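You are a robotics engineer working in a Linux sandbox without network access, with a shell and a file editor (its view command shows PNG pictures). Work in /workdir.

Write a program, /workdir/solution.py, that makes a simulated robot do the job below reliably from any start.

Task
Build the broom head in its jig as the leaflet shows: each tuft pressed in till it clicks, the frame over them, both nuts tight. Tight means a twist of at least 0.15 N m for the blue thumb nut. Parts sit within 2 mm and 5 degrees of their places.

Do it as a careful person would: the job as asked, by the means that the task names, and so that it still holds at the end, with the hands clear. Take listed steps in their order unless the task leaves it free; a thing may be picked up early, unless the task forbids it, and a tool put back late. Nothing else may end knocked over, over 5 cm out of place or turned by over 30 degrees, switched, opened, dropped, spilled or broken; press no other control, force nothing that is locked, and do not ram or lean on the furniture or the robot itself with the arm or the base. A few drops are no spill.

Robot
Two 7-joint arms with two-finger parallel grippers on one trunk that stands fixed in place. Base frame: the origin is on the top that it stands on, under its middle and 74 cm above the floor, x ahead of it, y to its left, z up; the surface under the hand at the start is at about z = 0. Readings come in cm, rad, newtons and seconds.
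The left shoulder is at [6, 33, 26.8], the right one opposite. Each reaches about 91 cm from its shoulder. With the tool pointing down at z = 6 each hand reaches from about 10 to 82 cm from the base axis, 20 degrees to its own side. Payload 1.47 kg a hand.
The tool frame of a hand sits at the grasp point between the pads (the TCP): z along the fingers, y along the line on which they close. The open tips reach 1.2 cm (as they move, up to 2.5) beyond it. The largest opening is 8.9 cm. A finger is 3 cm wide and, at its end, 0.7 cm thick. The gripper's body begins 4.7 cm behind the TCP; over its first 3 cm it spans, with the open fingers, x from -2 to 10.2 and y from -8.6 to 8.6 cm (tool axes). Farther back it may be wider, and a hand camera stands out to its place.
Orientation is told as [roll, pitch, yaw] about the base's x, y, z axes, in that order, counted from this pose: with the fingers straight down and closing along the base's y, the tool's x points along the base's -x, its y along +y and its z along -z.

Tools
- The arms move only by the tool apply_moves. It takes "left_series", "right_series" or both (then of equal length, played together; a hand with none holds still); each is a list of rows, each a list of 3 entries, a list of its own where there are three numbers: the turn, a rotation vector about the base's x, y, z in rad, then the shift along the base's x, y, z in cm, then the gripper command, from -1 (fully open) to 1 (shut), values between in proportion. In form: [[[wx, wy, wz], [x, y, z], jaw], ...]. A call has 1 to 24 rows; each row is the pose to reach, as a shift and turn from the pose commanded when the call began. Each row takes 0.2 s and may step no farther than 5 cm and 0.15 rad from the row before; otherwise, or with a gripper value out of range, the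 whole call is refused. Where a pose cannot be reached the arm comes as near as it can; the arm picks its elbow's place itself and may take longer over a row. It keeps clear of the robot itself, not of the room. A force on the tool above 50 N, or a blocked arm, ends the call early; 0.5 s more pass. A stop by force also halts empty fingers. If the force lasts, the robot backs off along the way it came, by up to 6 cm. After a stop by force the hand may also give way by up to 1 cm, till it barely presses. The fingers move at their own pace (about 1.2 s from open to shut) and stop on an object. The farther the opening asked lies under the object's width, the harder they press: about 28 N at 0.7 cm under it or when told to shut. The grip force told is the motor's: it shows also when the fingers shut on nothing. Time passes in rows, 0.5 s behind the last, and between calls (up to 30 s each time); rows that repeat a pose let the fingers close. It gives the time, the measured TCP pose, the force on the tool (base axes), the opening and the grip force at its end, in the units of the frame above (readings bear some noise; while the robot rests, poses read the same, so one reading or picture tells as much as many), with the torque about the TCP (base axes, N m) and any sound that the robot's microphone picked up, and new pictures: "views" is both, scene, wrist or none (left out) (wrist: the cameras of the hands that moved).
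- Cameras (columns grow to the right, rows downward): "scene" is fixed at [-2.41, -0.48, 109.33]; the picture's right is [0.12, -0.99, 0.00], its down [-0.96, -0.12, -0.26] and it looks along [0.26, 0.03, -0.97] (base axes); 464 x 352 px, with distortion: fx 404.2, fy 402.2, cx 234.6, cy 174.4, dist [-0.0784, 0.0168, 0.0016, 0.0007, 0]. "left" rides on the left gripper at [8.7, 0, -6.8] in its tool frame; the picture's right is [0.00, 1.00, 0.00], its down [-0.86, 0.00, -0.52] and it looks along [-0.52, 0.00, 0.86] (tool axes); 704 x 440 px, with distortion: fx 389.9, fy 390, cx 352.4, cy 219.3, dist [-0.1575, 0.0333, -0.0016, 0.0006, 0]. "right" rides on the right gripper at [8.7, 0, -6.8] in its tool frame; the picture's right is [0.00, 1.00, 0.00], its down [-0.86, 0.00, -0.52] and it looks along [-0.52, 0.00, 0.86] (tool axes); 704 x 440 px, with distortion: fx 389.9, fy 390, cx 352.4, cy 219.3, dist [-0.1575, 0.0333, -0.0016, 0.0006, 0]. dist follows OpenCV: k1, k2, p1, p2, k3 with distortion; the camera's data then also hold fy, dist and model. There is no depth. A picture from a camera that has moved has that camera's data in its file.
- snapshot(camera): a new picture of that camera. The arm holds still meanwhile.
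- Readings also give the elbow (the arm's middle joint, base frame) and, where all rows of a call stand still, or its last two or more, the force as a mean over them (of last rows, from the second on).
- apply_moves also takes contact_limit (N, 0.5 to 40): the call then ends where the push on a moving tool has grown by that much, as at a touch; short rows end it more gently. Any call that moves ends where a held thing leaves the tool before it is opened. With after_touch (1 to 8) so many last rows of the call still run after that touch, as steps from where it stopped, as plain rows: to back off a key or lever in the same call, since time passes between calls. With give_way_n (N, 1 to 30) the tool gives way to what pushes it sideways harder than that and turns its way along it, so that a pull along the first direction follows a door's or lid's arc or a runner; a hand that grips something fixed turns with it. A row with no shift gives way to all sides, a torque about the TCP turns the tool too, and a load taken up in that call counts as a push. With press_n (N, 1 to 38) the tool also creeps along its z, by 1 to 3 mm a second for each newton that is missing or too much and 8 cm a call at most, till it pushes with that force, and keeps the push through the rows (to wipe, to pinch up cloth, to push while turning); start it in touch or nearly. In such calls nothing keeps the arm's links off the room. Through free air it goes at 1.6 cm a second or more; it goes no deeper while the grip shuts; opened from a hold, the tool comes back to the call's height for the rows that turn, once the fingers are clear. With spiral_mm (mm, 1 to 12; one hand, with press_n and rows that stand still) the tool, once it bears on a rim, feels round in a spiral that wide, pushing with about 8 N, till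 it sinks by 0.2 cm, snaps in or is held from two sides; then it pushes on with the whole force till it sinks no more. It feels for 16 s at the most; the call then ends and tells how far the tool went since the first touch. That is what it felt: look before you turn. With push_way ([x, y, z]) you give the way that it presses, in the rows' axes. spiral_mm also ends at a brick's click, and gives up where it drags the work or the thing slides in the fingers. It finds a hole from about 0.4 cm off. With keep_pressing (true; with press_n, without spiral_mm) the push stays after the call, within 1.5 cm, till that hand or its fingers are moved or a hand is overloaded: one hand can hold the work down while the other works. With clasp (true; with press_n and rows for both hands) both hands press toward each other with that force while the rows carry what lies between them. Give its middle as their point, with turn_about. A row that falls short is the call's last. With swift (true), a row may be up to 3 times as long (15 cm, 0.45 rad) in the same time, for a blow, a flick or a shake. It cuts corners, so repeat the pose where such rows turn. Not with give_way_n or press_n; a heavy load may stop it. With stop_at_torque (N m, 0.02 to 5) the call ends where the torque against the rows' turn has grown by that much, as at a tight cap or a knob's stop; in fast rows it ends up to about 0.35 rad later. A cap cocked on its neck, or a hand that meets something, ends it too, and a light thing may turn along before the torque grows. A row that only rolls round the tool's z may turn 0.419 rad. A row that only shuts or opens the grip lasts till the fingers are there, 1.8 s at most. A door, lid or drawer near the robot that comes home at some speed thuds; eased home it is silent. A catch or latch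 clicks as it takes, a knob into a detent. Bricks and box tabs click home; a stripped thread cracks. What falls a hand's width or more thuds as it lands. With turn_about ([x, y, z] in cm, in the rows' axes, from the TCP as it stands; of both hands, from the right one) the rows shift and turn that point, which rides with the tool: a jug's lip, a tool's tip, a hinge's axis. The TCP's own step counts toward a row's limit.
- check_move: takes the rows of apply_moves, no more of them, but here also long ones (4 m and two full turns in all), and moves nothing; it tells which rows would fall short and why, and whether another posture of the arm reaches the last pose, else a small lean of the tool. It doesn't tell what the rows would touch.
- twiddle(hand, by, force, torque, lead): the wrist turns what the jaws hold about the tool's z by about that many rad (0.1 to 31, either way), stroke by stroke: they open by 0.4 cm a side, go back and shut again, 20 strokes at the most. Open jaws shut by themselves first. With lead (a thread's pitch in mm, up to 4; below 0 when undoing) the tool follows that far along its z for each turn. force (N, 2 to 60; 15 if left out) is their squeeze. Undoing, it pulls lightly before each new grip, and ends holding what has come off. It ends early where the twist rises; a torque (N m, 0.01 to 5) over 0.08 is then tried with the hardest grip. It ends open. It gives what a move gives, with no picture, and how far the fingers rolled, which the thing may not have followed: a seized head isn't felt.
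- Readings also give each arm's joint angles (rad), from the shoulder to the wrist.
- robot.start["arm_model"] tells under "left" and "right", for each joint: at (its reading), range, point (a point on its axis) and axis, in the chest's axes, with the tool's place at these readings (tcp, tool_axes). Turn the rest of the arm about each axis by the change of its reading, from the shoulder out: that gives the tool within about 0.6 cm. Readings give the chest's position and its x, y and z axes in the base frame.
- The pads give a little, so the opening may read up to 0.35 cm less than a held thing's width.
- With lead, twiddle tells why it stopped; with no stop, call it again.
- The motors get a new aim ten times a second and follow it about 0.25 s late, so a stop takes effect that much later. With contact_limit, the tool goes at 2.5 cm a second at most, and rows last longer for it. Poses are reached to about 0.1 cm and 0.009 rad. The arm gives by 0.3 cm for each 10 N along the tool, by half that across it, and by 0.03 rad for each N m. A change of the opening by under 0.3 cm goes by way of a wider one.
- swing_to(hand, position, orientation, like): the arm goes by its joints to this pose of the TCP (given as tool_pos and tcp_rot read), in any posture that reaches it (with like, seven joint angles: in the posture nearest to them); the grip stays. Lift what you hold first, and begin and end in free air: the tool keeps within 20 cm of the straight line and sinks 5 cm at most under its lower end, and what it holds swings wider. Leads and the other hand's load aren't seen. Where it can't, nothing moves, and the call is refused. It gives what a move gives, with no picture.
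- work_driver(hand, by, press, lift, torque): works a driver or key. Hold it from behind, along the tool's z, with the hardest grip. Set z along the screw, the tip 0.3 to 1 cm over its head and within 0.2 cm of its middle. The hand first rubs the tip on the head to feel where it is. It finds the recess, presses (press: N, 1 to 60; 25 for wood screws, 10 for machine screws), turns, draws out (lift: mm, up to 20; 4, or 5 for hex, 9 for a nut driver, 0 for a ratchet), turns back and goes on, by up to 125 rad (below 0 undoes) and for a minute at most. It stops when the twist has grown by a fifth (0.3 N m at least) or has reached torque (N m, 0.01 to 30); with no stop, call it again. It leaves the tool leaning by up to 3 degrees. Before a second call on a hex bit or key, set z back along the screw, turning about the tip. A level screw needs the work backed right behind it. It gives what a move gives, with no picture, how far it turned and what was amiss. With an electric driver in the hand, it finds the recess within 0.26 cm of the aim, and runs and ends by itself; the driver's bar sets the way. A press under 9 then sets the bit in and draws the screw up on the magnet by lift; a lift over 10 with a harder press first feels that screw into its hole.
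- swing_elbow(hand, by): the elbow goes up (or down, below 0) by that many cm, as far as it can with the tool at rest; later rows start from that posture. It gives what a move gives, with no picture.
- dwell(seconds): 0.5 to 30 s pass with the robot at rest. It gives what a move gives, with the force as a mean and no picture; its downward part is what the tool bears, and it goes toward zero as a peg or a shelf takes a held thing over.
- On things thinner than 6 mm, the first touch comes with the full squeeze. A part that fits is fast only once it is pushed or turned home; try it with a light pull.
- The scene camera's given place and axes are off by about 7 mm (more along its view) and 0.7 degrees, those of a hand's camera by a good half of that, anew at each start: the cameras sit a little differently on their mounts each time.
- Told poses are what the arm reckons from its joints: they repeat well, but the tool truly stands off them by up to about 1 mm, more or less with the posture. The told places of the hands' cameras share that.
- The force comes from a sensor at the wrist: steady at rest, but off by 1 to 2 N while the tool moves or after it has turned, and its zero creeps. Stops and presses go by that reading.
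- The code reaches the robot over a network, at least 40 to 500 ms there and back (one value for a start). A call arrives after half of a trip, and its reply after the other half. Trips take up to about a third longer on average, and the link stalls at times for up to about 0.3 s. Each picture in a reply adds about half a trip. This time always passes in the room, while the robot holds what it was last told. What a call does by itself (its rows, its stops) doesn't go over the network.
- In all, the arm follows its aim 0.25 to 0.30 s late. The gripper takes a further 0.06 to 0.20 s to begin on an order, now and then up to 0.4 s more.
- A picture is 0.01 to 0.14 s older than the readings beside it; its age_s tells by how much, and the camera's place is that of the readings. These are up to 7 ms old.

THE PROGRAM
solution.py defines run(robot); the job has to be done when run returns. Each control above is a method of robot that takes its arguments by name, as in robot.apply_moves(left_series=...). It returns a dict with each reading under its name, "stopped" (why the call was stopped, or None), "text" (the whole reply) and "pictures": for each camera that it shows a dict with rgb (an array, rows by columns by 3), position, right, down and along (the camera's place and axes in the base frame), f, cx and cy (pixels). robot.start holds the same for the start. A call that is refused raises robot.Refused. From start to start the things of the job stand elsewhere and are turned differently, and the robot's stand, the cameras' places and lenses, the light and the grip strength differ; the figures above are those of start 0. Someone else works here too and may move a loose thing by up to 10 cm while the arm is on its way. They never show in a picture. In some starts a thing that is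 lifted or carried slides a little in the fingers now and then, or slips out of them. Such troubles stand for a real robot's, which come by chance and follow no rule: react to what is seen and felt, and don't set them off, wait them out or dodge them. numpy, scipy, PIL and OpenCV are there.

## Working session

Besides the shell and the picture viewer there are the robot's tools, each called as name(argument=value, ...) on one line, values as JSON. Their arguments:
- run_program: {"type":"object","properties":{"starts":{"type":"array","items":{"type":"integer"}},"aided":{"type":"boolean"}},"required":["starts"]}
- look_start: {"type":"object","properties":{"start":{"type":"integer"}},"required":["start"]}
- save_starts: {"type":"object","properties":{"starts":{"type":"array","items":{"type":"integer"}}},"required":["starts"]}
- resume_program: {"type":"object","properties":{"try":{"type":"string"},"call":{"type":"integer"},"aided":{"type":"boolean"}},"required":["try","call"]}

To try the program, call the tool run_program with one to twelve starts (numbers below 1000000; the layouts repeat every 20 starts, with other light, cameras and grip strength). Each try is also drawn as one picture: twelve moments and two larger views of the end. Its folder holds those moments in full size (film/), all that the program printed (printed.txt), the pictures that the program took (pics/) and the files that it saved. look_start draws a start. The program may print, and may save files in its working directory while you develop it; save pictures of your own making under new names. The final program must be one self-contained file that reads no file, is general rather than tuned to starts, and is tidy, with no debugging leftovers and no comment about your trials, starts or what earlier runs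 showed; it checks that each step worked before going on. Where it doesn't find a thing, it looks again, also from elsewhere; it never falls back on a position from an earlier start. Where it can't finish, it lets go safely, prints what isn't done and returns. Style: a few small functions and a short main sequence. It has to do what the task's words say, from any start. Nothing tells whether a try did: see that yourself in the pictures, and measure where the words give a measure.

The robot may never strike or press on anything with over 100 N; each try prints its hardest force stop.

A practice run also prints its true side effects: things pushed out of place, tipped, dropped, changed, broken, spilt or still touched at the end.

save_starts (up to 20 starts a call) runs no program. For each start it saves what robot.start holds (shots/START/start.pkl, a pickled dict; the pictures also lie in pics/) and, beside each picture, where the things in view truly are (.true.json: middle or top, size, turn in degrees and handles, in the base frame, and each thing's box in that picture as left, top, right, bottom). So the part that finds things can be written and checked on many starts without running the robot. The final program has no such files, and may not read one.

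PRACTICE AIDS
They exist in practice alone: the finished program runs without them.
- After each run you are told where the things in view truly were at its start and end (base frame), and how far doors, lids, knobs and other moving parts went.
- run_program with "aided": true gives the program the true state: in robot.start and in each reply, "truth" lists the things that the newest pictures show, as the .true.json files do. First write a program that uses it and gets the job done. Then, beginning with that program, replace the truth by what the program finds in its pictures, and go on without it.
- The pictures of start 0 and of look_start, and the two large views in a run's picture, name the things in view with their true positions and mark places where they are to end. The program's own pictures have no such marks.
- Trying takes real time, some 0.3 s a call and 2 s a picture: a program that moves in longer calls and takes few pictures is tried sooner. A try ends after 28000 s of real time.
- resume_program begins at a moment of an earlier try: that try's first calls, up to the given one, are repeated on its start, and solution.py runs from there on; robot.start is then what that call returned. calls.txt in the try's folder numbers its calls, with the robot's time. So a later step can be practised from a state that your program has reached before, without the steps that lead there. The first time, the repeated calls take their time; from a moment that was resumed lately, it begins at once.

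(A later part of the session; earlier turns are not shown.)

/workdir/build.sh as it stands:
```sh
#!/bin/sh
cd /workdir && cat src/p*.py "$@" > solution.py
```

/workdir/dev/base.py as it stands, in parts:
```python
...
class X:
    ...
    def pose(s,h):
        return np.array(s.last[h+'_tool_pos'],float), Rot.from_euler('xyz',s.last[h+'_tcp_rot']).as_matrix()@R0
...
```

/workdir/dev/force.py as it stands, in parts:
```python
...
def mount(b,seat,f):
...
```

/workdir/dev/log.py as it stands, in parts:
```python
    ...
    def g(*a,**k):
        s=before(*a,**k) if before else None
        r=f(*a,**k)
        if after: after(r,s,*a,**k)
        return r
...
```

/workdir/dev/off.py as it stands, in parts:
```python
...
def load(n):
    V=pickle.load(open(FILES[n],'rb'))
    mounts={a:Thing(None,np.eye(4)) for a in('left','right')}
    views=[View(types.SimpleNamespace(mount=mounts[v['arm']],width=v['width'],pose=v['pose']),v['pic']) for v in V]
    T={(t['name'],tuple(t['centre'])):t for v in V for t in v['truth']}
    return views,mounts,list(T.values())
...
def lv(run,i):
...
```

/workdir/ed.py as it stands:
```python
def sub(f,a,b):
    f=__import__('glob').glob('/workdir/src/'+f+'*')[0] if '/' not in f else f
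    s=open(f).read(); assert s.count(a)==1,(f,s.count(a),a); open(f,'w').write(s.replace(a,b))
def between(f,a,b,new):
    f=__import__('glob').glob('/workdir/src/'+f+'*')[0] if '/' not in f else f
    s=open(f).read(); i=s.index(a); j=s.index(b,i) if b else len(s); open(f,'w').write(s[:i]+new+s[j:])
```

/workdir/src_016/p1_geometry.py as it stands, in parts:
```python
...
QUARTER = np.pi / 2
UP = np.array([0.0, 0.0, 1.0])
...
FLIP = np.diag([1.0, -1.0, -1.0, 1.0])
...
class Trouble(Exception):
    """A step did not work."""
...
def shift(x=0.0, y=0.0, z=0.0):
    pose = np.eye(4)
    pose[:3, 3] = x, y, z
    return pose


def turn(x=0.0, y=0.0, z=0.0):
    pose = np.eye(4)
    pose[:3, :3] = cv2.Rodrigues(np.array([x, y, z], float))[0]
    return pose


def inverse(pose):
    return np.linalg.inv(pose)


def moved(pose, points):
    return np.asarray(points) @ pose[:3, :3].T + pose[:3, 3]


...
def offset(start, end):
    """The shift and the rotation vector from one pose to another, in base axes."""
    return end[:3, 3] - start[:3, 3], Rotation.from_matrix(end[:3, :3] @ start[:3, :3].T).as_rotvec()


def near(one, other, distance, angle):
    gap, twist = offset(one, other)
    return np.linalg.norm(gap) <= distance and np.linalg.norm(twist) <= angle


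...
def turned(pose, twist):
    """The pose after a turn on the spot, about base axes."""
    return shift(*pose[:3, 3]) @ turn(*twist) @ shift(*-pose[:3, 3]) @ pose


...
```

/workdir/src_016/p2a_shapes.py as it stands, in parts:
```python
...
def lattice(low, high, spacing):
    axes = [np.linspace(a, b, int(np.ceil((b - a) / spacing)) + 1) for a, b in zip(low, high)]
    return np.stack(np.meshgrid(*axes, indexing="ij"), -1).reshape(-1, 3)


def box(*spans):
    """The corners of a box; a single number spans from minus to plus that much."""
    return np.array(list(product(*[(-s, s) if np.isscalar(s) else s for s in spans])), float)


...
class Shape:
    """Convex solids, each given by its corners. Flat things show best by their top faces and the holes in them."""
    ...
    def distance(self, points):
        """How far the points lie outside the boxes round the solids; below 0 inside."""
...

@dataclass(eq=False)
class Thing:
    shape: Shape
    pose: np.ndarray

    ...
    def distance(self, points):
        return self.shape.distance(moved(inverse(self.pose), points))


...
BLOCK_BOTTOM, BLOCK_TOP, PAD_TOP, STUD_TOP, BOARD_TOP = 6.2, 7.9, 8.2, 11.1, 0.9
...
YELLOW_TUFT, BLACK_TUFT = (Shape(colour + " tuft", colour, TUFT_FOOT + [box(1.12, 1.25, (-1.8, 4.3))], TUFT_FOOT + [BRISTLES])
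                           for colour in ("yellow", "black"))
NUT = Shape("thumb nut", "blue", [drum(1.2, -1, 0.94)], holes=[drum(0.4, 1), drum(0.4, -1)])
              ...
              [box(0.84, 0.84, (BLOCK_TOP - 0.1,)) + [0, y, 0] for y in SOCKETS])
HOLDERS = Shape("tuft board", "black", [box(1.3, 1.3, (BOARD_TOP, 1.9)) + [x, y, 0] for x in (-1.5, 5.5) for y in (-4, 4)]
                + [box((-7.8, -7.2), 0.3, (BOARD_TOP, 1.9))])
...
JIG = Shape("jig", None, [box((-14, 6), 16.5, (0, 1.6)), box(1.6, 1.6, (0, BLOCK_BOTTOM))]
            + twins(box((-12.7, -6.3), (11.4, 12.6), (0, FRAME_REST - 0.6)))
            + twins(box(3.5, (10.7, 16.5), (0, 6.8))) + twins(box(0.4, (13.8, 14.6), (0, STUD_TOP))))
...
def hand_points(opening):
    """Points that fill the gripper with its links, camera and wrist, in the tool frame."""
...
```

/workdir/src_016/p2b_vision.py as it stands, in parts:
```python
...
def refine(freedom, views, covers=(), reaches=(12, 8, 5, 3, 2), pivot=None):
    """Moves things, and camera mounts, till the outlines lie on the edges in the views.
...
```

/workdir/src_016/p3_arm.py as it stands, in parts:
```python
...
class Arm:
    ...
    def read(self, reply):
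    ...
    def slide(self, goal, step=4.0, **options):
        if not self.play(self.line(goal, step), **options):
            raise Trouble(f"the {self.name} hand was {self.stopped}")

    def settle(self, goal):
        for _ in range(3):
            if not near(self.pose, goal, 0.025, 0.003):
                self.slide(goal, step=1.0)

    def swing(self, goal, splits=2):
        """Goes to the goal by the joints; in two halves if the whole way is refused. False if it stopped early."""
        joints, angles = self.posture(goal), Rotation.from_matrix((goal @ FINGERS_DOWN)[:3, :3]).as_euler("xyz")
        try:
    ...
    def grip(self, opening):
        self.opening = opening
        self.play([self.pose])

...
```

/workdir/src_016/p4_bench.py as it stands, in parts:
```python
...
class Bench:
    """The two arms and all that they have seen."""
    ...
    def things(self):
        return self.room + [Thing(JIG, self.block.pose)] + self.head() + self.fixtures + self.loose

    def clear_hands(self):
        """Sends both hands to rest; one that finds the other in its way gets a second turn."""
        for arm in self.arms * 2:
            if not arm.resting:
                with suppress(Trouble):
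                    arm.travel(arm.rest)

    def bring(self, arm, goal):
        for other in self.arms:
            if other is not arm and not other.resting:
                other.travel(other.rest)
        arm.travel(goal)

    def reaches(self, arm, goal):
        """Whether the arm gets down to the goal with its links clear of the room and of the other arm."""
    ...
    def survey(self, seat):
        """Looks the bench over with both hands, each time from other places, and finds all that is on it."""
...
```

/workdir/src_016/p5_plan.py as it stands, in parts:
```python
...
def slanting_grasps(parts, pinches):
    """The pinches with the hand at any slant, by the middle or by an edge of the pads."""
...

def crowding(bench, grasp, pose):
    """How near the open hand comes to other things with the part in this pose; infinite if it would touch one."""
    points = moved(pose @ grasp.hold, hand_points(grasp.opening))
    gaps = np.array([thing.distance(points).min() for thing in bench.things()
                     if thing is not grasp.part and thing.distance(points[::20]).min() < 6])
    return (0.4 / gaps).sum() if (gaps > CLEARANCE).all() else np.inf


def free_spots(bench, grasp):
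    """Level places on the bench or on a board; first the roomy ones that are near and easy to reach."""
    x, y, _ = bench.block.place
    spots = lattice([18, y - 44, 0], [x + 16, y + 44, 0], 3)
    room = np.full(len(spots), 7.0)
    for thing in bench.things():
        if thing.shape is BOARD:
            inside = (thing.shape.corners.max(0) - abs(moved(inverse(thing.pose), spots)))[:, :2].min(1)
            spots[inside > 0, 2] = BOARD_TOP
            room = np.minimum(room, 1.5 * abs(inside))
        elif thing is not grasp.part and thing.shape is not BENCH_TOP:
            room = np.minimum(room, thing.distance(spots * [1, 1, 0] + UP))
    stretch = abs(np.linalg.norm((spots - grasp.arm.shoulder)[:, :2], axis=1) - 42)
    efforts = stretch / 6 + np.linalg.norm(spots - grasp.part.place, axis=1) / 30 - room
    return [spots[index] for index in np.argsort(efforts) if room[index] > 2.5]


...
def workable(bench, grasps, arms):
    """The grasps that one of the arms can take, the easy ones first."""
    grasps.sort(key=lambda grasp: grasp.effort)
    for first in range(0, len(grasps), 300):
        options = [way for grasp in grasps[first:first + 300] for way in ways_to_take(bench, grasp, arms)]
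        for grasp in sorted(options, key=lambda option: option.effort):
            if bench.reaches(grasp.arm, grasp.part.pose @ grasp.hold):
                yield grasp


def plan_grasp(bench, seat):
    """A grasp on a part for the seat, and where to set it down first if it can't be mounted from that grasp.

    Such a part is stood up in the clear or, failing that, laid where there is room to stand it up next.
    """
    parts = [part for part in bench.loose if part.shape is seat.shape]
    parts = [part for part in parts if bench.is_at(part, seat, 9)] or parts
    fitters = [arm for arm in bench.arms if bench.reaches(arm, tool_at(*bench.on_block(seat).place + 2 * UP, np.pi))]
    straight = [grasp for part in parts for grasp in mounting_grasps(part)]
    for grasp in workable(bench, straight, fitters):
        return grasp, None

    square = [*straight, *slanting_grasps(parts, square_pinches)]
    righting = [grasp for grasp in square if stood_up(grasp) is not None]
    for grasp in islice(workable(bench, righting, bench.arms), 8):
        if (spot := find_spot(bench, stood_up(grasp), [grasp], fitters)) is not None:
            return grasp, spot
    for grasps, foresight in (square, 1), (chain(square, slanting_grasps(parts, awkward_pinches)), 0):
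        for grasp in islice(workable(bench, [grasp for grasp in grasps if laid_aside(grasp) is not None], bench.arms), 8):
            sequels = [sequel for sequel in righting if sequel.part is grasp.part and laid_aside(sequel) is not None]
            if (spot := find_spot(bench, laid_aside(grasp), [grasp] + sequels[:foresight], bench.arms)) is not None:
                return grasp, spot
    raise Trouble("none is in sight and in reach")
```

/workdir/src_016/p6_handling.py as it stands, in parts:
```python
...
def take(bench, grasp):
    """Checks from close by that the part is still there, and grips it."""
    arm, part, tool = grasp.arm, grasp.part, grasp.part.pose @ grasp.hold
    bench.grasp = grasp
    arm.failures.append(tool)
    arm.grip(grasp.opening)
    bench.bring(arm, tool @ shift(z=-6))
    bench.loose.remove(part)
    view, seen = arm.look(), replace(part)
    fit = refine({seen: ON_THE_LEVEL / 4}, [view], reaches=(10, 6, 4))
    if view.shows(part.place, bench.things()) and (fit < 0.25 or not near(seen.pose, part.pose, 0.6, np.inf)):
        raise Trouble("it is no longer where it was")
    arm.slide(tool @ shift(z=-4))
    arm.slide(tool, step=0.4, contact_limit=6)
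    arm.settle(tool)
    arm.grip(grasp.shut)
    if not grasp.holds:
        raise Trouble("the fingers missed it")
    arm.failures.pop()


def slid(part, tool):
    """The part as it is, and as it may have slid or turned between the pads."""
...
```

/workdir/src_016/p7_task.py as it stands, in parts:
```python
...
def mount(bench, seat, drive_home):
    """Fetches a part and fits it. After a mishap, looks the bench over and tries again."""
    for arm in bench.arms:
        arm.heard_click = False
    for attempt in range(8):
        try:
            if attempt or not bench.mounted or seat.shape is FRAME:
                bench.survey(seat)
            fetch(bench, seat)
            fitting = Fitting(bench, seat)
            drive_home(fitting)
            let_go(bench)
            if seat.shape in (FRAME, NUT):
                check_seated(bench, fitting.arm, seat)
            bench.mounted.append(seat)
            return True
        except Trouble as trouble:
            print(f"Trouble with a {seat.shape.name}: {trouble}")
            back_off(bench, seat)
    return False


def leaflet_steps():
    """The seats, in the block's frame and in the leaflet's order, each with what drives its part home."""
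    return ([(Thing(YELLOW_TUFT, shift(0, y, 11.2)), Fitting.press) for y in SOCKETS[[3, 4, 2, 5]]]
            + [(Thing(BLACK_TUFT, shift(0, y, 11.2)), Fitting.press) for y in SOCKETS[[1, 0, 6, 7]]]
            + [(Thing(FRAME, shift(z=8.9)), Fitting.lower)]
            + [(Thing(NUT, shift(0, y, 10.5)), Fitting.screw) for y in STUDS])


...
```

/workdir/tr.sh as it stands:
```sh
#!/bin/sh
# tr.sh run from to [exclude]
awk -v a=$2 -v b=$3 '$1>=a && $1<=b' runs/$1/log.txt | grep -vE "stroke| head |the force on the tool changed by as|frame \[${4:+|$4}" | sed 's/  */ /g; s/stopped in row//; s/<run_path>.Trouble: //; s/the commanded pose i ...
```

View /workdir/v/m.png

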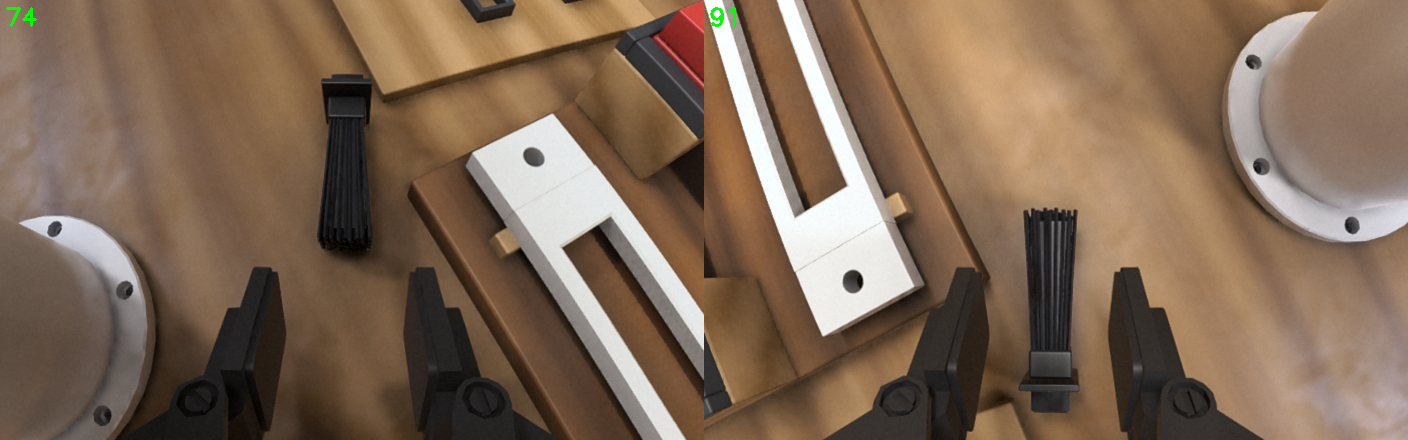

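```bash
cd /workdir; cat > dev/t30.py <<'E'
exec(open('/workdir/dev/off.py').read())
import re
# all takes of lying parts: pad overlap and outcome
for f in sorted(glob.glob('/workdir/runs/01[56]_*/log.txt')):
    run=f.split('/')[-2]; Ls=open(f).read().split('\n')
    for i,l in enumerate(Ls):
        m=re.search(r'take (\w+) (\w+) tuft \[(.*?)\] tilt (\d+) tool (\d+) effort (\S+) room (\S+)',l)
        if not m or int(m[4])<30: continue
        nx=next(x for x in Ls[i+1:] if 'taken' in x or 'TROUBLE' in x)
        if 'TROUBLE' in nx and 'missed' not in nx: continue
        v=lv(run,int(re.search(r' v(\d+)',nx)[1])); P=np.array(m[3].split(),float); sh=YELLOW_TUFT if m[2]=='yellow' else BLACK_TUFT
        tool=v.tool@shift(z=6); tilt=np.radians(int(m[4])); y=tool[:3,1]; a=np.arctan2(y[1],y[0])
        R=[Thing(sh,shift(*P)@turn(z=a+s*QUARTER)@turn(y=tilt)@turn(z=r)) for s in(1,-1) for r in(0,QUARTER)]
        q=max(R,key=lambda r:refine({r:np.array([.05,.05,.05,.1,.1,.1])},[v]))
        pad=lattice([-1.5,0,2.4-3],[1.5,0,2.4],.1); loc=moved(inverse(q.pose)@tool,pad); ins=sh.distance(loc)<0
        print(run,'tool',m[5],'e',m[6],'open %.2f'%v.d['width'],'area %.1f'%(ins.sum()*.01),'h',loc[ins,2].min().round(1) if ins.any() else '',loc[ins,2].max().round(1) if ins.any() else '','padx',pad[ins,0].min().round(1),pad[ins,0].max().round(1),'deep %.1f'%(2.4-pad[ins,2].min()),'low %.2f'%moved(tool,pad)[:,2].min(),'MISS' if 'missed' in nx else re.search(r'w \S+',nx)[0])
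E
python3 dev/t30.py
```

```text
015_start63 tool 38 e 8.2 open 4.05 area 4.7 h 0.9 4.3 padx -1.5 1.5 deep 2.2 low 0.47 w 2.27
015_start63 tool 1 e 4.1 open 4.21 area 4.8 h 1.7 4.3 padx -1.1 1.5 deep 1.7 low 0.48 w 2.48
015_start63 tool 30 e 6.4 open 4.29 area 3.2 h 0.9 4.3 padx -1.5 1.5 deep 1.7 low 0.51 w 2.48
015_start63 tool 15 e 3.5 open 4.24 area 6.2 h 1.4 4.3 padx -1.5 1.3 deep 2.4 low 0.44 w 2.48
015_start63 tool 30 e 6.4 open 4.24 area 3.3 h 0.9 4.3 padx -1.5 1.5 deep 1.7 low 0.54 w 2.48
015_start64 tool 30 e 7.4 open 4.20 area 4.4 h -1.3 2.5 padx -1.5 1.5 deep 2.3 low 0.39 w 2.2
015_start69 tool 38 e 6.7 open 4.00 area 4.0 h 0.8 4.3 padx -1.5 1.5 deep 2.1 low 0.69 w 2.27
015_start69 tool 8 e 4.7 open 4.00 area 5.9 h -0.7 2.7 padx -1.5 1.5 deep 2.2 low 0.70 w 2.16
015_start69 tool 38 e 6.1 open 4.03 area 5.2 h 0.9 4.3 padx -1.5 1.5 deep 2.4 low 0.44 w 2.27
015_start71 tool 30 e 6.2 open 4.20 area 3.6 h 0.9 4.3 padx -1.5 1.5 deep 1.8 low 0.41 w 2.48
015_start73 tool 2 e 5.0 open 4.29 area 5.0 h 1.6 4.3 padx -1.2 1.5 deep 1.7 low 0.37 w 2.47
015_start73 tool 30 e 6.4 open 4.29 area 3.3 h 1.0 4.3 padx -1.5 1.5 deep 1.7 low 0.69 w 2.51
015_start73 tool 15 e 5.3 open 4.22 area 3.9 h 1.9 4.3 padx -1.5 0.8 deep 1.8 low 0.50 w 2.47
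015_start73 tool 27 e 8.5 open 4.26 area 4.4 h -1.5 1.6 padx -1.5 1.5 deep 1.6 low 2.62 w 2.2
015_start73 tool 4 e 6.3 open 4.26 area 5.4 h 1.6 4.3 padx -1.1 1.5 deep 2.0 low 0.34 w 2.47
015_start73 tool 30 e 7.7 open 4.29 area 3.1 h 0.8 4.3 padx -1.5 1.5 deep 1.7 low 0.48 w 2.47
016_start85 tool 60 e 8.7 open 4.29 area 2.2 h 1.8 4.3 padx -1.5 0.2 deep 2.0 low 0.52 w 2.49
016_start94 tool 15 e 9.4 open 4.00 area 6.5 h -3.2 -0.1 padx -1.5 1.5 deep 2.8 low 0.76 w 2.38
016_start94 tool 0 e 3.8 open 4.03 area 4.9 h 1.5 4.3 padx -1.2 1.5 deep 1.9 low 0.69 w 2.27
016_start94 tool 38 e 6.2 open 4.03 area 4.6 h 0.8 4.3 padx -1.5 1.5 deep 2.2 low 0.56 w 2.27
016_start95 tool 14 e 16.7 open 4.24 area 2.5 h -2.6 0.4 padx -1.5 1.5 deep 0.8 low 2.80 MISS
016_start95 tool 19 e 15.6 open 3.33 area 4.2 h -1.3 1.9 padx -1.5 1.5 deep 1.6 low 2.36 w 2.21
016_start97 tool 53 e 9.4 open 4.00 area 3.6 h 1.7 4.3 padx -1.5 1.4 deep 1.9 low 0.32 MISS
016_start97 tool 38 e 7.8 open 4.05 area 3.7 h 1.5 4.3 padx -1.5 0.6 deep 2.7 low 0.51 w 2.31
016_start97 tool 1 e 5.4 open 4.07 area 5.3 h 1.5 4.3 padx -1.2 1.5 deep 2.0 low 0.68 w 2.31
016_start97 tool 0 e 5.7 open 3.41 area 4.8 h 1.6 4.3 padx -1.2 1.5 deep 1.8 low 0.72 w 2.29
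016_start97 tool 38 e 9.9 open 4.05 area 4.7 h -3.7 0.3 padx -1.5 1.5 deep 2.6 low 0.75 w 2.35
```

```bash
cd /workdir; cat > solution.py <<'E'
def run(robot):
    print(robot.start["text"][:900])
    r = robot.dwell(seconds=1.0)
    print({k: r[k] for k in r if "width" in k or "force" in k})
    robot.snapshot(camera="left")
    raise SystemExit("probe only")
E
```

```text
(no output)
```

resume_program(try="016_start97", call=523, aided=true)

```text
start 97: the program crashed; ended at 746 s after 2 calls; force stops 0; side effects: none; picture: runs/017_start97/film.png
truly, at the start (base frame, cm): white clamp frame middle [30.0, 15.0, 3.4], turned -90.0 degrees; black bristle tuft middle [23.5, 34.0, 1.6], turned -28.0 degrees; black bristle tuft middle [23.0, 54.7, 4.3], turned -19.0 degrees; black bristle tuft middle [51.1, 58.9, 4.3], turned 84.0 degrees; black bristle tuft middle [49.0, 23.4, 4.3], turned -79.0 degrees; yellow bristle tuft middle [21.6, -11.8, 4.3], turned -100.0 degrees; yellow bristle tuft middle [35.6, -28.8, 4.3], turned 41.0 degrees; yellow bristle tuft middle [50.2, -1.5, 4.3], turned 14.0 degrees; yellow bristle tuft middle [49.7, -26.2, 4.3], turned 28.0 degrees; blue thumb nut middle [37.0, 58.4, 1.0], turned -11.0 degrees; blue thumb nut middle [41.5, -30.2, 1.0], turned -111.0 degrees; red broom block middle [39.5, 15.0, 6.7], turned -90.0 degrees; broom jig middle [35.5, 15.0, 3.4], turned -90.0 degrees; broom head leaflet middle [63.9, 11.8, 13.3], turned -88.0 degrees; yellow tuft board middle [37.5, -15.5, 1.0], turned -90.0 degrees; black tuft board middle [38.7, 44.1, 1.0], turned -97.0 degrees
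truly, at the end (base frame, cm): white clamp frame middle [30.0, 15.0, 3.4], turned -90.0 degrees; black bristle tuft middle [23.5, 34.0, 1.6], turned -28.0 degrees; black bristle tuft middle [39.5, 8.5, 11.2], turned 90.0 degrees; black bristle tuft middle [39.5, 5.9, 11.2], turned 90.0 degrees; black bristle tuft middle [39.5, 21.5, 11.2], turned -90.0 degrees; yellow bristle tuft middle [39.5, 18.9, 11.2], turned -90.0 degrees; yellow bristle tuft middle [39.5, 16.3, 11.2], turned 90.0 degrees; yellow bristle tuft middle [39.5, 11.1, 11.2], turned 90.0 degrees; yellow bristle tuft middle [39.5, 13.7, 11.2], turned 90.0 degrees; blue thumb nut middle [41.5, -30.2, 1.0], turned -111.0 degrees; broom jig middle [35.5, 15.0, 3.4], turned -90.0 degrees; red broom block middle [39.5, 15.0, 6.7], turned -90.0 degrees; black tuft board middle [38.7, 44.1, 1.0], turned -97.0 degrees; yellow tuft board middle [37.5, -15.5, 1.0], turned -90.0 degrees
time: 743.9
left_tool_pos: [20.58, 28.34, 4.34]
left_tcp_rot: [0.011, 0.911, -2.046]
left_force: [-0.2, -0.1, 0.1]
left_mean force: [0.0, -0.02, -0.03]
left_ft_torque: [0.0, 0.0, -0.01]
left_grip_width: 1.32
left_finger_force: 0.1
left_joint angles: [1.215, -0.11, 0.01, 2.995, -0.717, 1.094, 2.936]
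left_elbow: [6.59, 31.1, 56.5]
right_tool_pos: [33.95, -39.95, 26.95]
right_tcp_rot: [-0.002, -0.002, -2.002]
right_force: [-0.4, -0.5, -0.5]
right_mean force: [-0.24, -0.51, -0.61]
right_ft_torque: [0.08, -0.05, 0.01]
right_grip_width: 8.89
right_finger_force: 0.1
right_joint angles: [-0.213, -0.66, -0.024, 2.498, -0.016, 1.307, -1.367]
right_elbow: [-7.49, -30.2, 53.19]
left joints allow a turn about the tool's z of: [4.189, 0.0]
chest position: [0.0, 0.01, 26.79]
chest axes: [[1.0, 0.0, 0.0], [0.0, 1.0, 0.0], [0.0, 0.0, 1.0]]
{'left_force': [-0.1, -0.1, -0.1], 'left_mean force': [-0.05, -0.03, -0.05], 'left_grip_width': 1.32, 'left_finger_force': 0.1, 'right_force': [-0.4, -0.4, -0.4], 'right_mean force': [-0.37, -0.56, -0.57], 'right_grip_width': 8.89, 'right_finger_force': 0.1}
probe only
```

```bash
cd /workdir; ./build.sh; cat > dev/t31.py <<'E'
import re,glob,numpy as np
np.set_printoptions(suppress=True,precision=0)
for f in sorted(glob.glob('/workdir/runs/01[3456]_*/log.txt')):
    run=f.split('/')[-2]; Ls=open(f).read().split('\n')
    m=next((re.search(r'block \[(.*?)\]',l) for l in Ls if 'SURVEY' in l),None)
    if not m: continue
    B=np.r_[np.array(m[1].split(),float),0]; known=[]
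    for i,l in enumerate(Ls):
        if 'TROUBLE' in l and ('left the tool' in l or 'slipped' in l):
            j=max(k for k in range(i) if ' take ' in Ls[k]); m=re.search(r'take \w+ (.*?) \[(.*?)\]',Ls[j]); P=np.array(m[2].split(),float)
            old=[np.array(re.search(r'\[(.*?)\]',x)[1].split(),float) for x in Ls[:i] if ' * '+m[1] in x]
            k=next((k for k in range(i,len(Ls)) if 'SURVEY' in Ls[k]),None); new=[]
            for x in Ls[k+1:k+13] if k else []:
                if ' * '+m[1] in x:
                    p=np.array(re.search(r'\[(.*?)\]',x)[1].split(),float)
                    if min(np.linalg.norm(p-o) for o in old)>.5: new.append(p-B)
            print(run,m[1],'from',P-B,'to',*new,l.split("'")[-4:-1:2],'setdown' if 'set_down' in l else '')
E
python3 dev/t31.py; cat > dev/t32.py <<'E'
__name__='x'
exec(open('/workdir/dev/t9.py').read())
def state(run,idx=-1):
    n=int(run.split('start')[1])%20
    class R: start=pickle.load(open(f'/workdir/shots/{n}/start.pkl','rb'))
    b=Bench(R); d=pickle.load(open(sorted(glob.glob(f'/workdir/runs/{run}/state*'))[idx],'rb'))
    b.room,b.fixtures,b.loose,b.mounted,(b.block,)=[[Thing(globals()[k],p) for k,p in l] for l in d['lists']]
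    for a,x,y in zip(b.arms,d['rest'],d['mounts']): a.rest=x; a.mount.pose=y
    return b
if sys.argv[1:]==['80']:
    b=state('016_start80'); b.loose=[p for p in b.loose if p.shape is NUT]; st=leaflet_steps()
    for s,_ in st[:8]: s.pose=s.pose@turn(z=QUARTER); b.mounted.append(s)
    for _ in range(2):
        try: g,sp=plan_grasp(b,st[10][0]); print(b.loose[0].axis,g.effort,(g.part.pose@g.hold)[:3,2],sp[:3,2])
        except Trouble: print('FAIL')
        b.loose[0].pose=b.loose[0].pose@FLIP
E
python3 dev/t32.py 80
```

```text
014_start54 yellow tuft from [-14. -27.   4.] to [ -4. -26.   3.] ['bring', 'travel'] setdown
014_start54 yellow tuft from [ 16. -44.   4.] to [ 12. -17.   1.] ['bring', 'travel'] 
014_start57 thumb nut from [ 7. 41.  1.] to [ 8. 32.  2.] [ 13. -26.   1.] [ 8. 32.  2.] ['bring', 'travel'] 
014_start57 thumb nut from [ 13. -26.   1.] to [ 14. -19.   1.] ['bring', 'travel'] 
015_start60 black tuft from [-4. 30.  5.] to ['bring', 'travel'] 
015_start63 yellow tuft from [ -4. -46.   1.] to [-16. -56.   1.] ['travel', 'slide'] setdown
015_start64 yellow tuft from [ 10. -45.   4.] to [ 16. -48.   1.] ['bring', 'travel'] 
015_start69 yellow tuft from [-17. -30.   4.] to [  9. -44.   2.] ['set_down', 'refit_hold'] setdown
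015_start72 thumb nut from [-21. -11.   1.] to [-8. -9.  3.] [-8. -9.  3.] ['bring', 'travel'] 
015_start72 thumb nut from [-8. -9.  3.] to [-21.   2.   1.] ['travel', 'slide'] setdown
015_start73 yellow tuft from [  7. -44.   4.] to [ 20. -44.   1.] ['bring', 'travel'] 
015_start73 black tuft from [13. 27.  1.] to ['travel', 'slide'] setdown
016_start95 yellow tuft from [  5. -44.   4.] to [ 5. -6.  3.] ['bring', 'travel'] 
016_start97 black tuft from [ 7. 41.  2.] to ['travel', 'slide'] setdown
016_start97 thumb nut from [  2. -45.   1.] to [  7. -43.   1.] ['bring', 'travel'] 
[-0.02  1.   -0.04] 8.241077054179698 [ 0.01 -0.26 -0.97] [-0.   -0.51  0.86]
[ 0.02 -1.    0.04] 8.241077054179698 [ 0.01 -0.26 -0.97] [-0.85 -0.52  0.04]
```

```bash
cd /workdir; python3 - <<'E'
from ed import *
sub('p5','def crowding(bench','''def drawn_out(bench, grasp):
    """The part's pose once it is drawn so far aside that neither it nor a finger would lift the loose block."""
    pose = grasp.part.pose
    points = np.vstack([grasp.part.corners, moved(pose @ grasp.hold, hand_points(grasp.opening))])
    across, along, height = moved(inverse(bench.block.pose), points).T
    across = across[(height < BLOCK_BOTTOM) & (abs(along) < 11)]
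    side = np.sign(across.sum())
    overlap = np.max(3.2 - side * across, initial=0)
    return shift(*overlap * (side * bench.block.pose[:3, 0] + UP / 5)) @ pose


def crowding(bench''')
sub('p5','''            if bench.reaches(grasp.arm, grasp.part.pose @ grasp.hold):
                yield grasp''','''            if (bench.reaches(grasp.arm, grasp.part.pose @ grasp.hold)
                    and crowding(bench, grasp, drawn_out(bench, grasp)) < np.inf):
                yield grasp''')
sub('p5','''    raise Trouble("none is in sight and in reach")''','''    for arm in bench.arms:
        arm.failures.clear()
    raise Trouble("none is in sight and in reach")''')
sub('p3','''                self.slide(goal, step=1.0)

''','''                self.slide(goal, step=1.0)
        if not near(self.pose, goal, 0.3, 0.03):
            raise Trouble(f"the {self.name} hand falls short")

''')
sub('p6','''    arm.failures.append(tool)
    arm.grip(grasp.opening)
    bench.bring(arm, tool @ shift(z=-6))
''','''    arm.failures += [tool, tool]    # one is struck off once the hand has got there, the other once it holds
    arm.grip(grasp.opening)
    bench.bring(arm, tool @ shift(z=-6))
    arm.failures.pop()
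''')
sub('p6','''        raise Trouble("the fingers missed it")
    arm.failures.pop()
''','''        raise Trouble("the fingers missed it")
    arm.failures.pop()
    if not near(clear := drawn_out(bench, grasp), part.pose, 0.01, np.inf):
        arm.slide(clear @ grasp.hold, step=0.3, contact_limit=6)
''')
E
cat > dev/resume.py <<'E'

# ---- dev: resume from a saved state
def run(robot):
    robot.start.setdefault('arm_model',_pk.load(open('/workdir/shots/%d/start.pkl'%(int(_STATE.split('start')[1].split('/')[0])%20),'rb'))['arm_model'])
    b=Bench(robot); d=_pk.load(open('/workdir/runs/'+_STATE,'rb'))
    b.room,b.fixtures,b.loose,b.mounted,(b.block,)=[[Thing(globals()[k],p) for k,p in l] for l in d['lists']]
    for a,x,y in zip(b.arms,d['rest'],d['mounts']): a.rest=x; a.mount.pose=y
    step=leaflet_steps()[len(b.mounted)]; b.survey(step[0]); print(mount(b,*step)); b.clear_hands()
E
echo "_STATE='016_start95/state0249.pkl'" > /tmp/st.py; ./build.sh dev/log.py dev/resume.py /tmp/st.py; python3 -c "import solution"; ls runs/016_start95/state*
```

```text
runs/016_start95/state0082.pkl
runs/016_start95/state0186.pkl
runs/016_start95/state0223.pkl
runs/016_start95/state0249.pkl
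```

resume_program(try="016_start95", call=356, aided=true)

```text
start 95: the program ran to its end; ended at 1412 s after 478 calls; force stops 0; side effects: none; picture: runs/018_start95/film.png
truly, at the start (base frame, cm): white clamp frame middle [30.0, -5.0, 3.4], turned -90.0 degrees; black bristle tuft middle [39.5, 31.9, 5.2], turned -109.0 degrees; black bristle tuft middle [53.0, 23.6, 4.3], turned -147.0 degrees; black bristle tuft middle [39.7, 15.3, 4.3], turned -57.0 degrees; black bristle tuft middle [18.9, 13.1, 4.3], turned 67.0 degrees; yellow bristle tuft middle [35.6, -48.3, 4.3], turned -18.0 degrees; yellow bristle tuft middle [27.6, -27.6, 5.2], turned 27.0 degrees; yellow bristle tuft middle [49.5, -40.1, 4.3], turned -122.0 degrees; yellow bristle tuft middle [35.6, -29.2, 5.2], turned -167.0 degrees; blue thumb nut middle [23.9, 19.4, 1.0], turned -152.0 degrees; blue thumb nut middle [22.4, -29.6, 1.0], turned 142.0 degrees; red broom block middle [39.5, -5.0, 6.7], turned -90.0 degrees; broom jig middle [35.5, -5.0, 3.4], turned -90.0 degrees; black tuft board middle [37.5, 25.5, 1.0], turned -90.0 degrees; broom head leaflet middle [63.9, -8.0, 13.3], turned -93.0 degrees; yellow tuft board middle [37.5, -35.5, 1.0], turned -90.0 degrees
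truly, at the end (base frame, cm): white clamp frame middle [30.0, -5.0, 3.4], turned -90.0 degrees; black bristle tuft middle [39.5, 31.9, 5.2], turned -109.0 degrees; black bristle tuft middle [53.0, 23.6, 4.3], turned -147.0 degrees; black bristle tuft middle [39.7, 15.3, 4.3], turned -57.0 degrees; blue thumb nut middle [23.9, 19.4, 1.0], turned -152.0 degrees; blue thumb nut middle [22.4, -29.6, 1.0], turned 142.0 degrees; orange t-shirt middle [41.1, 57.9, 3.5], its own corners (two of the hem, then the upper outer ends) [[38.3, 54.5, 0.6], [39.4, 60.3, 0.5], [37.9, 66.5, 0.5], [44.8, 53.1, 0.5]], the middle of its top edge [42.7, 63.5, 2.6], 20% lying open; blue washing tub middle [40.0, 58.0, 3.5], turned -90.0 degrees; dish cloth middle [11.6, 59.4, 0.0], its own corners [[-1.2, 72.4, 0.1], [-1.6, 47.5, 0.1], [23.7, 46.8, 0.1], [24.1, 71.7, 0.1]], 100% lying open; yellow tuft board middle [37.5, -35.5, 1.0], turned -90.0 degrees; black tuft board middle [37.5, 25.5, 1.0], turned -90.0 degrees
Trouble with a yellow tuft: none is in sight and in reach
Trouble with a yellow tuft: none is in sight and in reach
Trouble with a yellow tuft: none is in sight and in reach
True
```

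```bash
cd /workdir; ./tr.sh 018_start95 0 500 "thumb nut \[|black" 135; ls runs/018_start95/state*
```

```text
 66 663 SURVEY v1-16 block [39.4 -4.93] err [-0.1 0.07 -6.7 ] tilt 0/0 dyaw -0 loose 8 mounted 3
 66 663 * yellow tuft [ 44.05 -10.97 2.84] err [-0.15 0.13 -0.06] tilt 86/87 dyaw 23
 66 663 MOUNT 3 yellow tuft [ 0. 3.9 11.2]
 66 663 TROUBLE v16 [0.78] none is in sight and in reach ['mount', 'fetch', 'plan_grasp']
 134 780 SURVEY v17-32 block [39.45 -4.94] err [-0.05 0.06 -6.7 ] tilt 0/0 dyaw 0 loose 8 mounted 3
 134 780 * yellow tuft [ 44.11 -10.96 2.83] err [-0.09 0.14 -0.07] tilt 86/86 dyaw 23
 134 780 TROUBLE v32 [0.77] none is in sight and in reach ['mount', 'fetch', 'plan_grasp']
 202 900 SURVEY v33-48 block [39.43 -4.94] err [-0.07 0.06 -6.7 ] tilt 0/0 dyaw -0 loose 8 mounted 3
 202 900 * yellow tuft [ 44.02 -10.94 2.8 ] err [-0.18 0.16 -0.1 ] tilt 86/85 dyaw 23
 202 900 TROUBLE v48 [0.85] none is in sight and in reach ['mount', 'fetch', 'plan_grasp']
 266 1011 SURVEY v49-63 block [39.41 -4.93] err [-0.09 0.07 -6.7 ] tilt 0/0 dyaw 0 loose 8 mounted 3
 266 1011 * yellow tuft [ 44.11 -10.93 2.83] err [-0.09 0.17 -0.07] tilt 86/85 dyaw 23
 266 1011 take right yellow tuft [ 44.11 -10.93 2.83] tilt 85 tool 13 effort 23.5 room 0.9
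 278 1063 taken v64 [0.65] w 2.53 err [-0.43 -0.82 -0.08] tilt 70/85 dyaw 34
 278 1063 set_down [ 43.9 -48.93 1.83]
 283 1072 hold v65 0.13 0.14 1 d [0. 0. 0.] [ 0. -0. 0.] err [-0.7 -0.54 -0.11] tilt 70/85 dyaw 34
 287 1078 touch (3.5, 3) z 3.86>2.84 xy [-0. 0.04] F [0.1 0. 0.7] err [-0.75 -0.45 -0.06] tilt 70/85 dyaw 34
 358 1173 SURVEY v66-81 block [39.37 -4.94] err [-0.13 0.06 -6.7 ] tilt 0/0 dyaw -0 loose 8 mounted 3
 358 1173 * yellow tuft [ 44.23 -47.97 1.87] err [ 0.03 0.03 -0.13] tilt 88/88 dyaw 40
 358 1173 take right yellow tuft [ 44.23 -47.97 1.87] tilt 88 tool 30 effort 4.5 room 1.8
 369 1225 taken v82 [0.73] w 2.24 err [ 0.04 0.05 -0.15] tilt 88/88 dyaw 42
 369 1225 set_down [ 43.87 -48.94 4.3 ]
 374 1233 hold v83 0.49 0.49 1 d [ 0.01 -0.12 -0.05] [ 0. 0.2 -0.2] err [0.23 0.04 0.13] tilt 0/0 dyaw 0
 378 1241 touch (3.5, 3) z 6.24>4.39 xy [ 0.01 -0.02] F [-0.1 -0.1 0.7] err [ 0.31 -0.04 0.09] tilt 0/0 dyaw 0
 449 1334 SURVEY v84-99 block [39.38 -4.94] err [-0.12 0.06 -6.7 ] tilt 0/0 dyaw 0 loose 8 mounted 3
 449 1334 * yellow tuft [ 43.66 -48.86 4.3 ] err [ 0.06 0.04 -0. ] tilt 0/0 dyaw 1
 449 1334 take right yellow tuft [ 43.66 -48.86 4.3 ] tilt 0 tool 0 effort 1.0 room 1.8
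 460 1382 taken v100 [0.83] w 2.48 err [-0. 0. -0.05] tilt 0/0 dyaw -1
 468 1392 hold v101 0.42 0.66 2 d [ 0.03 -0.1 -0.33] [ 0. 0.2 -0. ] err [-0.13 0.06 0.12] tilt 1/1 dyaw -1
 472 1401 touch (1.9, 7) z 12.66>11.30 xy [0.03 0.06] F [ 0.1 -0.2 0.8] err [-0.12 0.1 0.1 ] tilt 0/0 dyaw -1
 473 1404 touch (np.float64(1.1004488574120224), 10) z 11.30>11.29 xy [0.01 0. ] F [-0.1 -0.1 0.6] err [-0.11 0.1 0.09] tilt 0/0 dyaw -
 475 1407 -> True err [-0.11 0.06 0. ] tilt 0/0 dyaw -1 tw [0.05, -0.01]
runs/018_start95/state0066.pkl
```

```bash
cd /workdir; cat > dev/t33.py <<'E'
exec(open('/workdir/dev/t32.py').read())
b=state('018_start95'); q=[p for p in b.loose if p.shape is YELLOW_TUFT]
G=[g for g in slanting_grasps(q,square_pinches) if crowding(b,g,g.part.pose)<np.inf]
print(len(G),b.fixtures[0].place-b.block.place)
for g in sorted(G,key=lambda g:g.effort)[:12]:
    c=drawn_out(b,g); H=hand_points(g.opening); P=moved(c@g.hold,H); t=g.part.pose@g.hold
    print('%.1f'%g.effort,t[:3,2],t[:3,0],(c-g.part.pose)[:3,3],[(x.shape.name,round(x.distance(P).min(),2),H[x.distance(P).argmin()],P[x.distance(P).argmin()][2].round()) for x in b.things() if x is not g.part and x.distance(P).min()<.12])
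E
python3 dev/t33.py | sed 's/np.float64//g; s/array//g; s/  */ /g'
```

```text
3 [14.88 -2.56 0. ]
7.3 [-0.31 -0.01 -0.95] [ 0.79 -0.55 -0.25] [ 2.97 -0.01 0.59] [('leaflet', (-1.79), ([11.8, -2.6, -5.6]), (7.0))]
11.1 [-0.21 -0.08 -0.98] [ 0.83 -0.55 -0.13] [ 2.97 -0.01 0.59] [('leaflet', (-1.47), ([11.8, -2.6, -5.6]), (9.0))]
11.4 [-0.51 0.14 -0.85] [-0.68 0.54 0.49] [ 2.97 -0.01 0.59] [('leaflet', (-0.98), ([ -5. , 5. , -25.33]), (24.0))]
```

```bash
cd /workdir; python3 - <<'E'
from ed import *
between('p5','def drawn_out(','def crowding(bench','')
sub('p5','def free_spots(','''def drawn_out(bench, grasp):
    """The nearest pose of the part from which neither it nor a finger would lift the loose block; or None."""
    part, corners = grasp.part, grasp.part.shape.corners
    points = np.vstack([corners, corners / 2, moved(grasp.hold, hand_points(grasp.opening))])

    def gap(shape, pose):
        return Thing(shape, bench.block.pose).distance(moved(pose, points)).min()

    if gap(UNDER_BLOCK, part.pose) > 0:
        return part.pose
    for out, pitch, yaw in WAYS_OUT:
        poses = [shift(x, 0, abs(x) / 4) @ turned(part.pose, [0, pitch * x, yaw * x]) for x in np.linspace(out, out / 3, 3)]
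        if gap(UNDER_BLOCK, poses[0]) > 0 and all(gap(JIG, pose) > -0.2 and crowding(bench, grasp, pose) < np.inf
                                                  for pose in poses):
            return poses[0]
    return None


def free_spots(''')
sub('p5','''

@dataclass
class Grasp''','''# How far a part may be drawn from under the block, and how much it may pitch and yaw for each cm of that.
WAYS_OUT = list(product([sign * out for out in np.arange(1, 5.1, 0.5) for sign in (1, -1)],
                        (0, 0.05, -0.05), (0, 0.1, -0.1, 0.2, -0.2)))


@dataclass
class Grasp''')
sub('p5','''            if (bench.reaches(grasp.arm, grasp.part.pose @ grasp.hold)
                    and crowding(bench, grasp, drawn_out(bench, grasp)) < np.inf):
''','''            if bench.reaches(grasp.arm, grasp.part.pose @ grasp.hold) and drawn_out(bench, grasp) is not None:
''')
sub('p2a','HOLDERS = Shape','UNDER_BLOCK = Shape("space under the block", None, [box(2.9, 11, (0, BLOCK_BOTTOM))])\nHOLDERS = Shape')
sub('p6','''    if not near(clear := drawn_out(bench, grasp), part.pose, 0.01, np.inf):
''','''    if (clear := drawn_out(bench, grasp)) is not part.pose:
''')
E
cat > dev/t33.py <<'E'
exec(open('/workdir/dev/t32.py').read())
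b=state('018_start95'); q=[p for p in b.loose if p.shape is YELLOW_TUFT]
G=[g for g in slanting_grasps(q,square_pinches) if crowding(b,g,g.part.pose)<np.inf]
for g in sorted(G,key=lambda g:g.effort)[:12]:
    t=time.time(); c=drawn_out(b,g); print(g.effort, c is not None and offset(g.part.pose,c),time.time()-t)
E
python3 dev/t33.py; sed -n 1,16p src/p5*
```

```text
7.280847034577732 (array([2. , 0. , 0.5]), array([-0. , -0.1, -0.4])) 0.05781364440917969
11.097218780228786 (array([2. , 0. , 0.5]), array([-0. , -0. , -0.4])) 0.04511690139770508
11.373411324486195 (array([2. , 0. , 0.5]), array([-0. , -0. , -0.4])) 0.044974565505981445


# ---------------------------------------------------------------- grasp planning

CLEARANCE = 0.12
SQUEEZE = 0.9
SLANTS = np.radians(np.linspace(-60, 60, 17))
# Where a part may sit on the pads: how far from their middle line and how far in from their tips.
PAD_SPOTS = list(product((0, 0.5, -0.5, 1, -1, 1.4, -1.4), (1.6, 1, 0.6, 0.3, 0, -0.3)))
# How far a part may be drawn from under the block, and how much it may pitch and yaw for each cm of that.
WAYS_OUT = list(product([sign * out for out in np.arange(1, 5.1, 0.5) for sign in (1, -1)],
                        (0, 0.05, -0.05), (0, 0.1, -0.1, 0.2, -0.2)))


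@dataclass
class Grasp:
```

```bash
cd /workdir; ./build.sh dev/log.py dev/resume.py /tmp/st.py; python3 -c "import solution"; grep -n "def drawn_out" -A18 solution.py | head -30
```

```text
931:def drawn_out(bench, grasp):
932-    """The nearest pose of the part from which neither it nor a finger would lift the loose block; or None."""
933-    part, corners = grasp.part, grasp.part.shape.corners
934-    points = np.vstack([corners, corners / 2, moved(grasp.hold, hand_points(grasp.opening))])
935-
936-    def gap(shape, pose):
937-        return Thing(shape, bench.block.pose).distance(moved(pose, points)).min()
938-
939-    if gap(UNDER_BLOCK, part.pose) > 0:
940-        return part.pose
941-    for out, pitch, yaw in WAYS_OUT:
942-        poses = [shift(x, 0, abs(x) / 4) @ turned(part.pose, [0, pitch * x, yaw * x]) for x in np.linspace(out, out / 3, 3)]
943-        if gap(UNDER_BLOCK, poses[0]) > 0 and all(gap(JIG, pose) > -0.2 and crowding(bench, grasp, pose) < np.inf
944-                                                  for pose in poses):
945-            return poses[0]
946-    return None
947-
948-
949-def free_spots(bench, grasp):
```

resume_program(try="016_start95", call=356, aided=true)

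```text
start 95: the program ran to its end; ended at 1064 s after 288 calls; force stops 0; side effects: none; picture: runs/019_start95/film.png
truly, at the start (base frame, cm): white clamp frame middle [30.0, -5.0, 3.4], turned -90.0 degrees; black bristle tuft middle [39.5, 31.9, 5.2], turned -109.0 degrees; black bristle tuft middle [53.0, 23.6, 4.3], turned -147.0 degrees; black bristle tuft middle [39.7, 15.3, 4.3], turned -57.0 degrees; black bristle tuft middle [18.9, 13.1, 4.3], turned 67.0 degrees; yellow bristle tuft middle [35.6, -48.3, 4.3], turned -18.0 degrees; yellow bristle tuft middle [27.6, -27.6, 5.2], turned 27.0 degrees; yellow bristle tuft middle [49.5, -40.1, 4.3], turned -122.0 degrees; yellow bristle tuft middle [35.6, -29.2, 5.2], turned -167.0 degrees; blue thumb nut middle [23.9, 19.4, 1.0], turned -152.0 degrees; blue thumb nut middle [22.4, -29.6, 1.0], turned 142.0 degrees; red broom block middle [39.5, -5.0, 6.7], turned -90.0 degrees; broom jig middle [35.5, -5.0, 3.4], turned -90.0 degrees; black tuft board middle [37.5, 25.5, 1.0], turned -90.0 degrees; broom head leaflet middle [63.9, -8.0, 13.3], turned -93.0 degrees; yellow tuft board middle [37.5, -35.5, 1.0], turned -90.0 degrees
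truly, at the end (base frame, cm): white clamp frame middle [30.0, -5.0, 3.4], turned -90.0 degrees; black bristle tuft middle [39.5, 31.9, 5.2], turned -109.0 degrees; black bristle tuft middle [53.0, 23.6, 4.3], turned -147.0 degrees; black bristle tuft middle [39.7, 15.3, 4.3], turned -57.0 degrees; black bristle tuft middle [18.9, 13.1, 4.3], turned 67.0 degrees; yellow bristle tuft middle [39.6, -6.3, 11.2], turned -90.0 degrees; yellow bristle tuft middle [39.6, -3.7, 11.2], turned 91.0 degrees; yellow bristle tuft middle [39.6, -8.9, 11.2], turned 91.0 degrees; blue thumb nut middle [23.9, 19.4, 1.0], turned -152.0 degrees; blue thumb nut middle [22.4, -29.6, 1.0], turned 142.0 degrees; orange t-shirt middle [41.1, 57.9, 3.5], its own corners (two of the hem, then the upper outer ends) [[38.3, 54.5, 0.6], [39.4, 60.3, 0.5], [37.9, 66.5, 0.5], [44.8, 53.1, 0.5]], the middle of its top edge [42.7, 63.5, 2.6], 20% lying open; blue washing tub middle [40.0, 58.0, 3.5], turned -90.0 degrees; dish cloth middle [11.6, 59.4, 0.0], its own corners [[-1.2, 72.4, 0.1], [-1.6, 47.5, 0.1], [23.7, 46.8, 0.1], [24.1, 71.7, 0.1]], 100% lying open; yellow tuft board middle [37.5, -35.5, 1.0], turned -90.0 degrees; black tuft board middle [37.5, 25.5, 1.0], turned -90.0 degrees
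True
```

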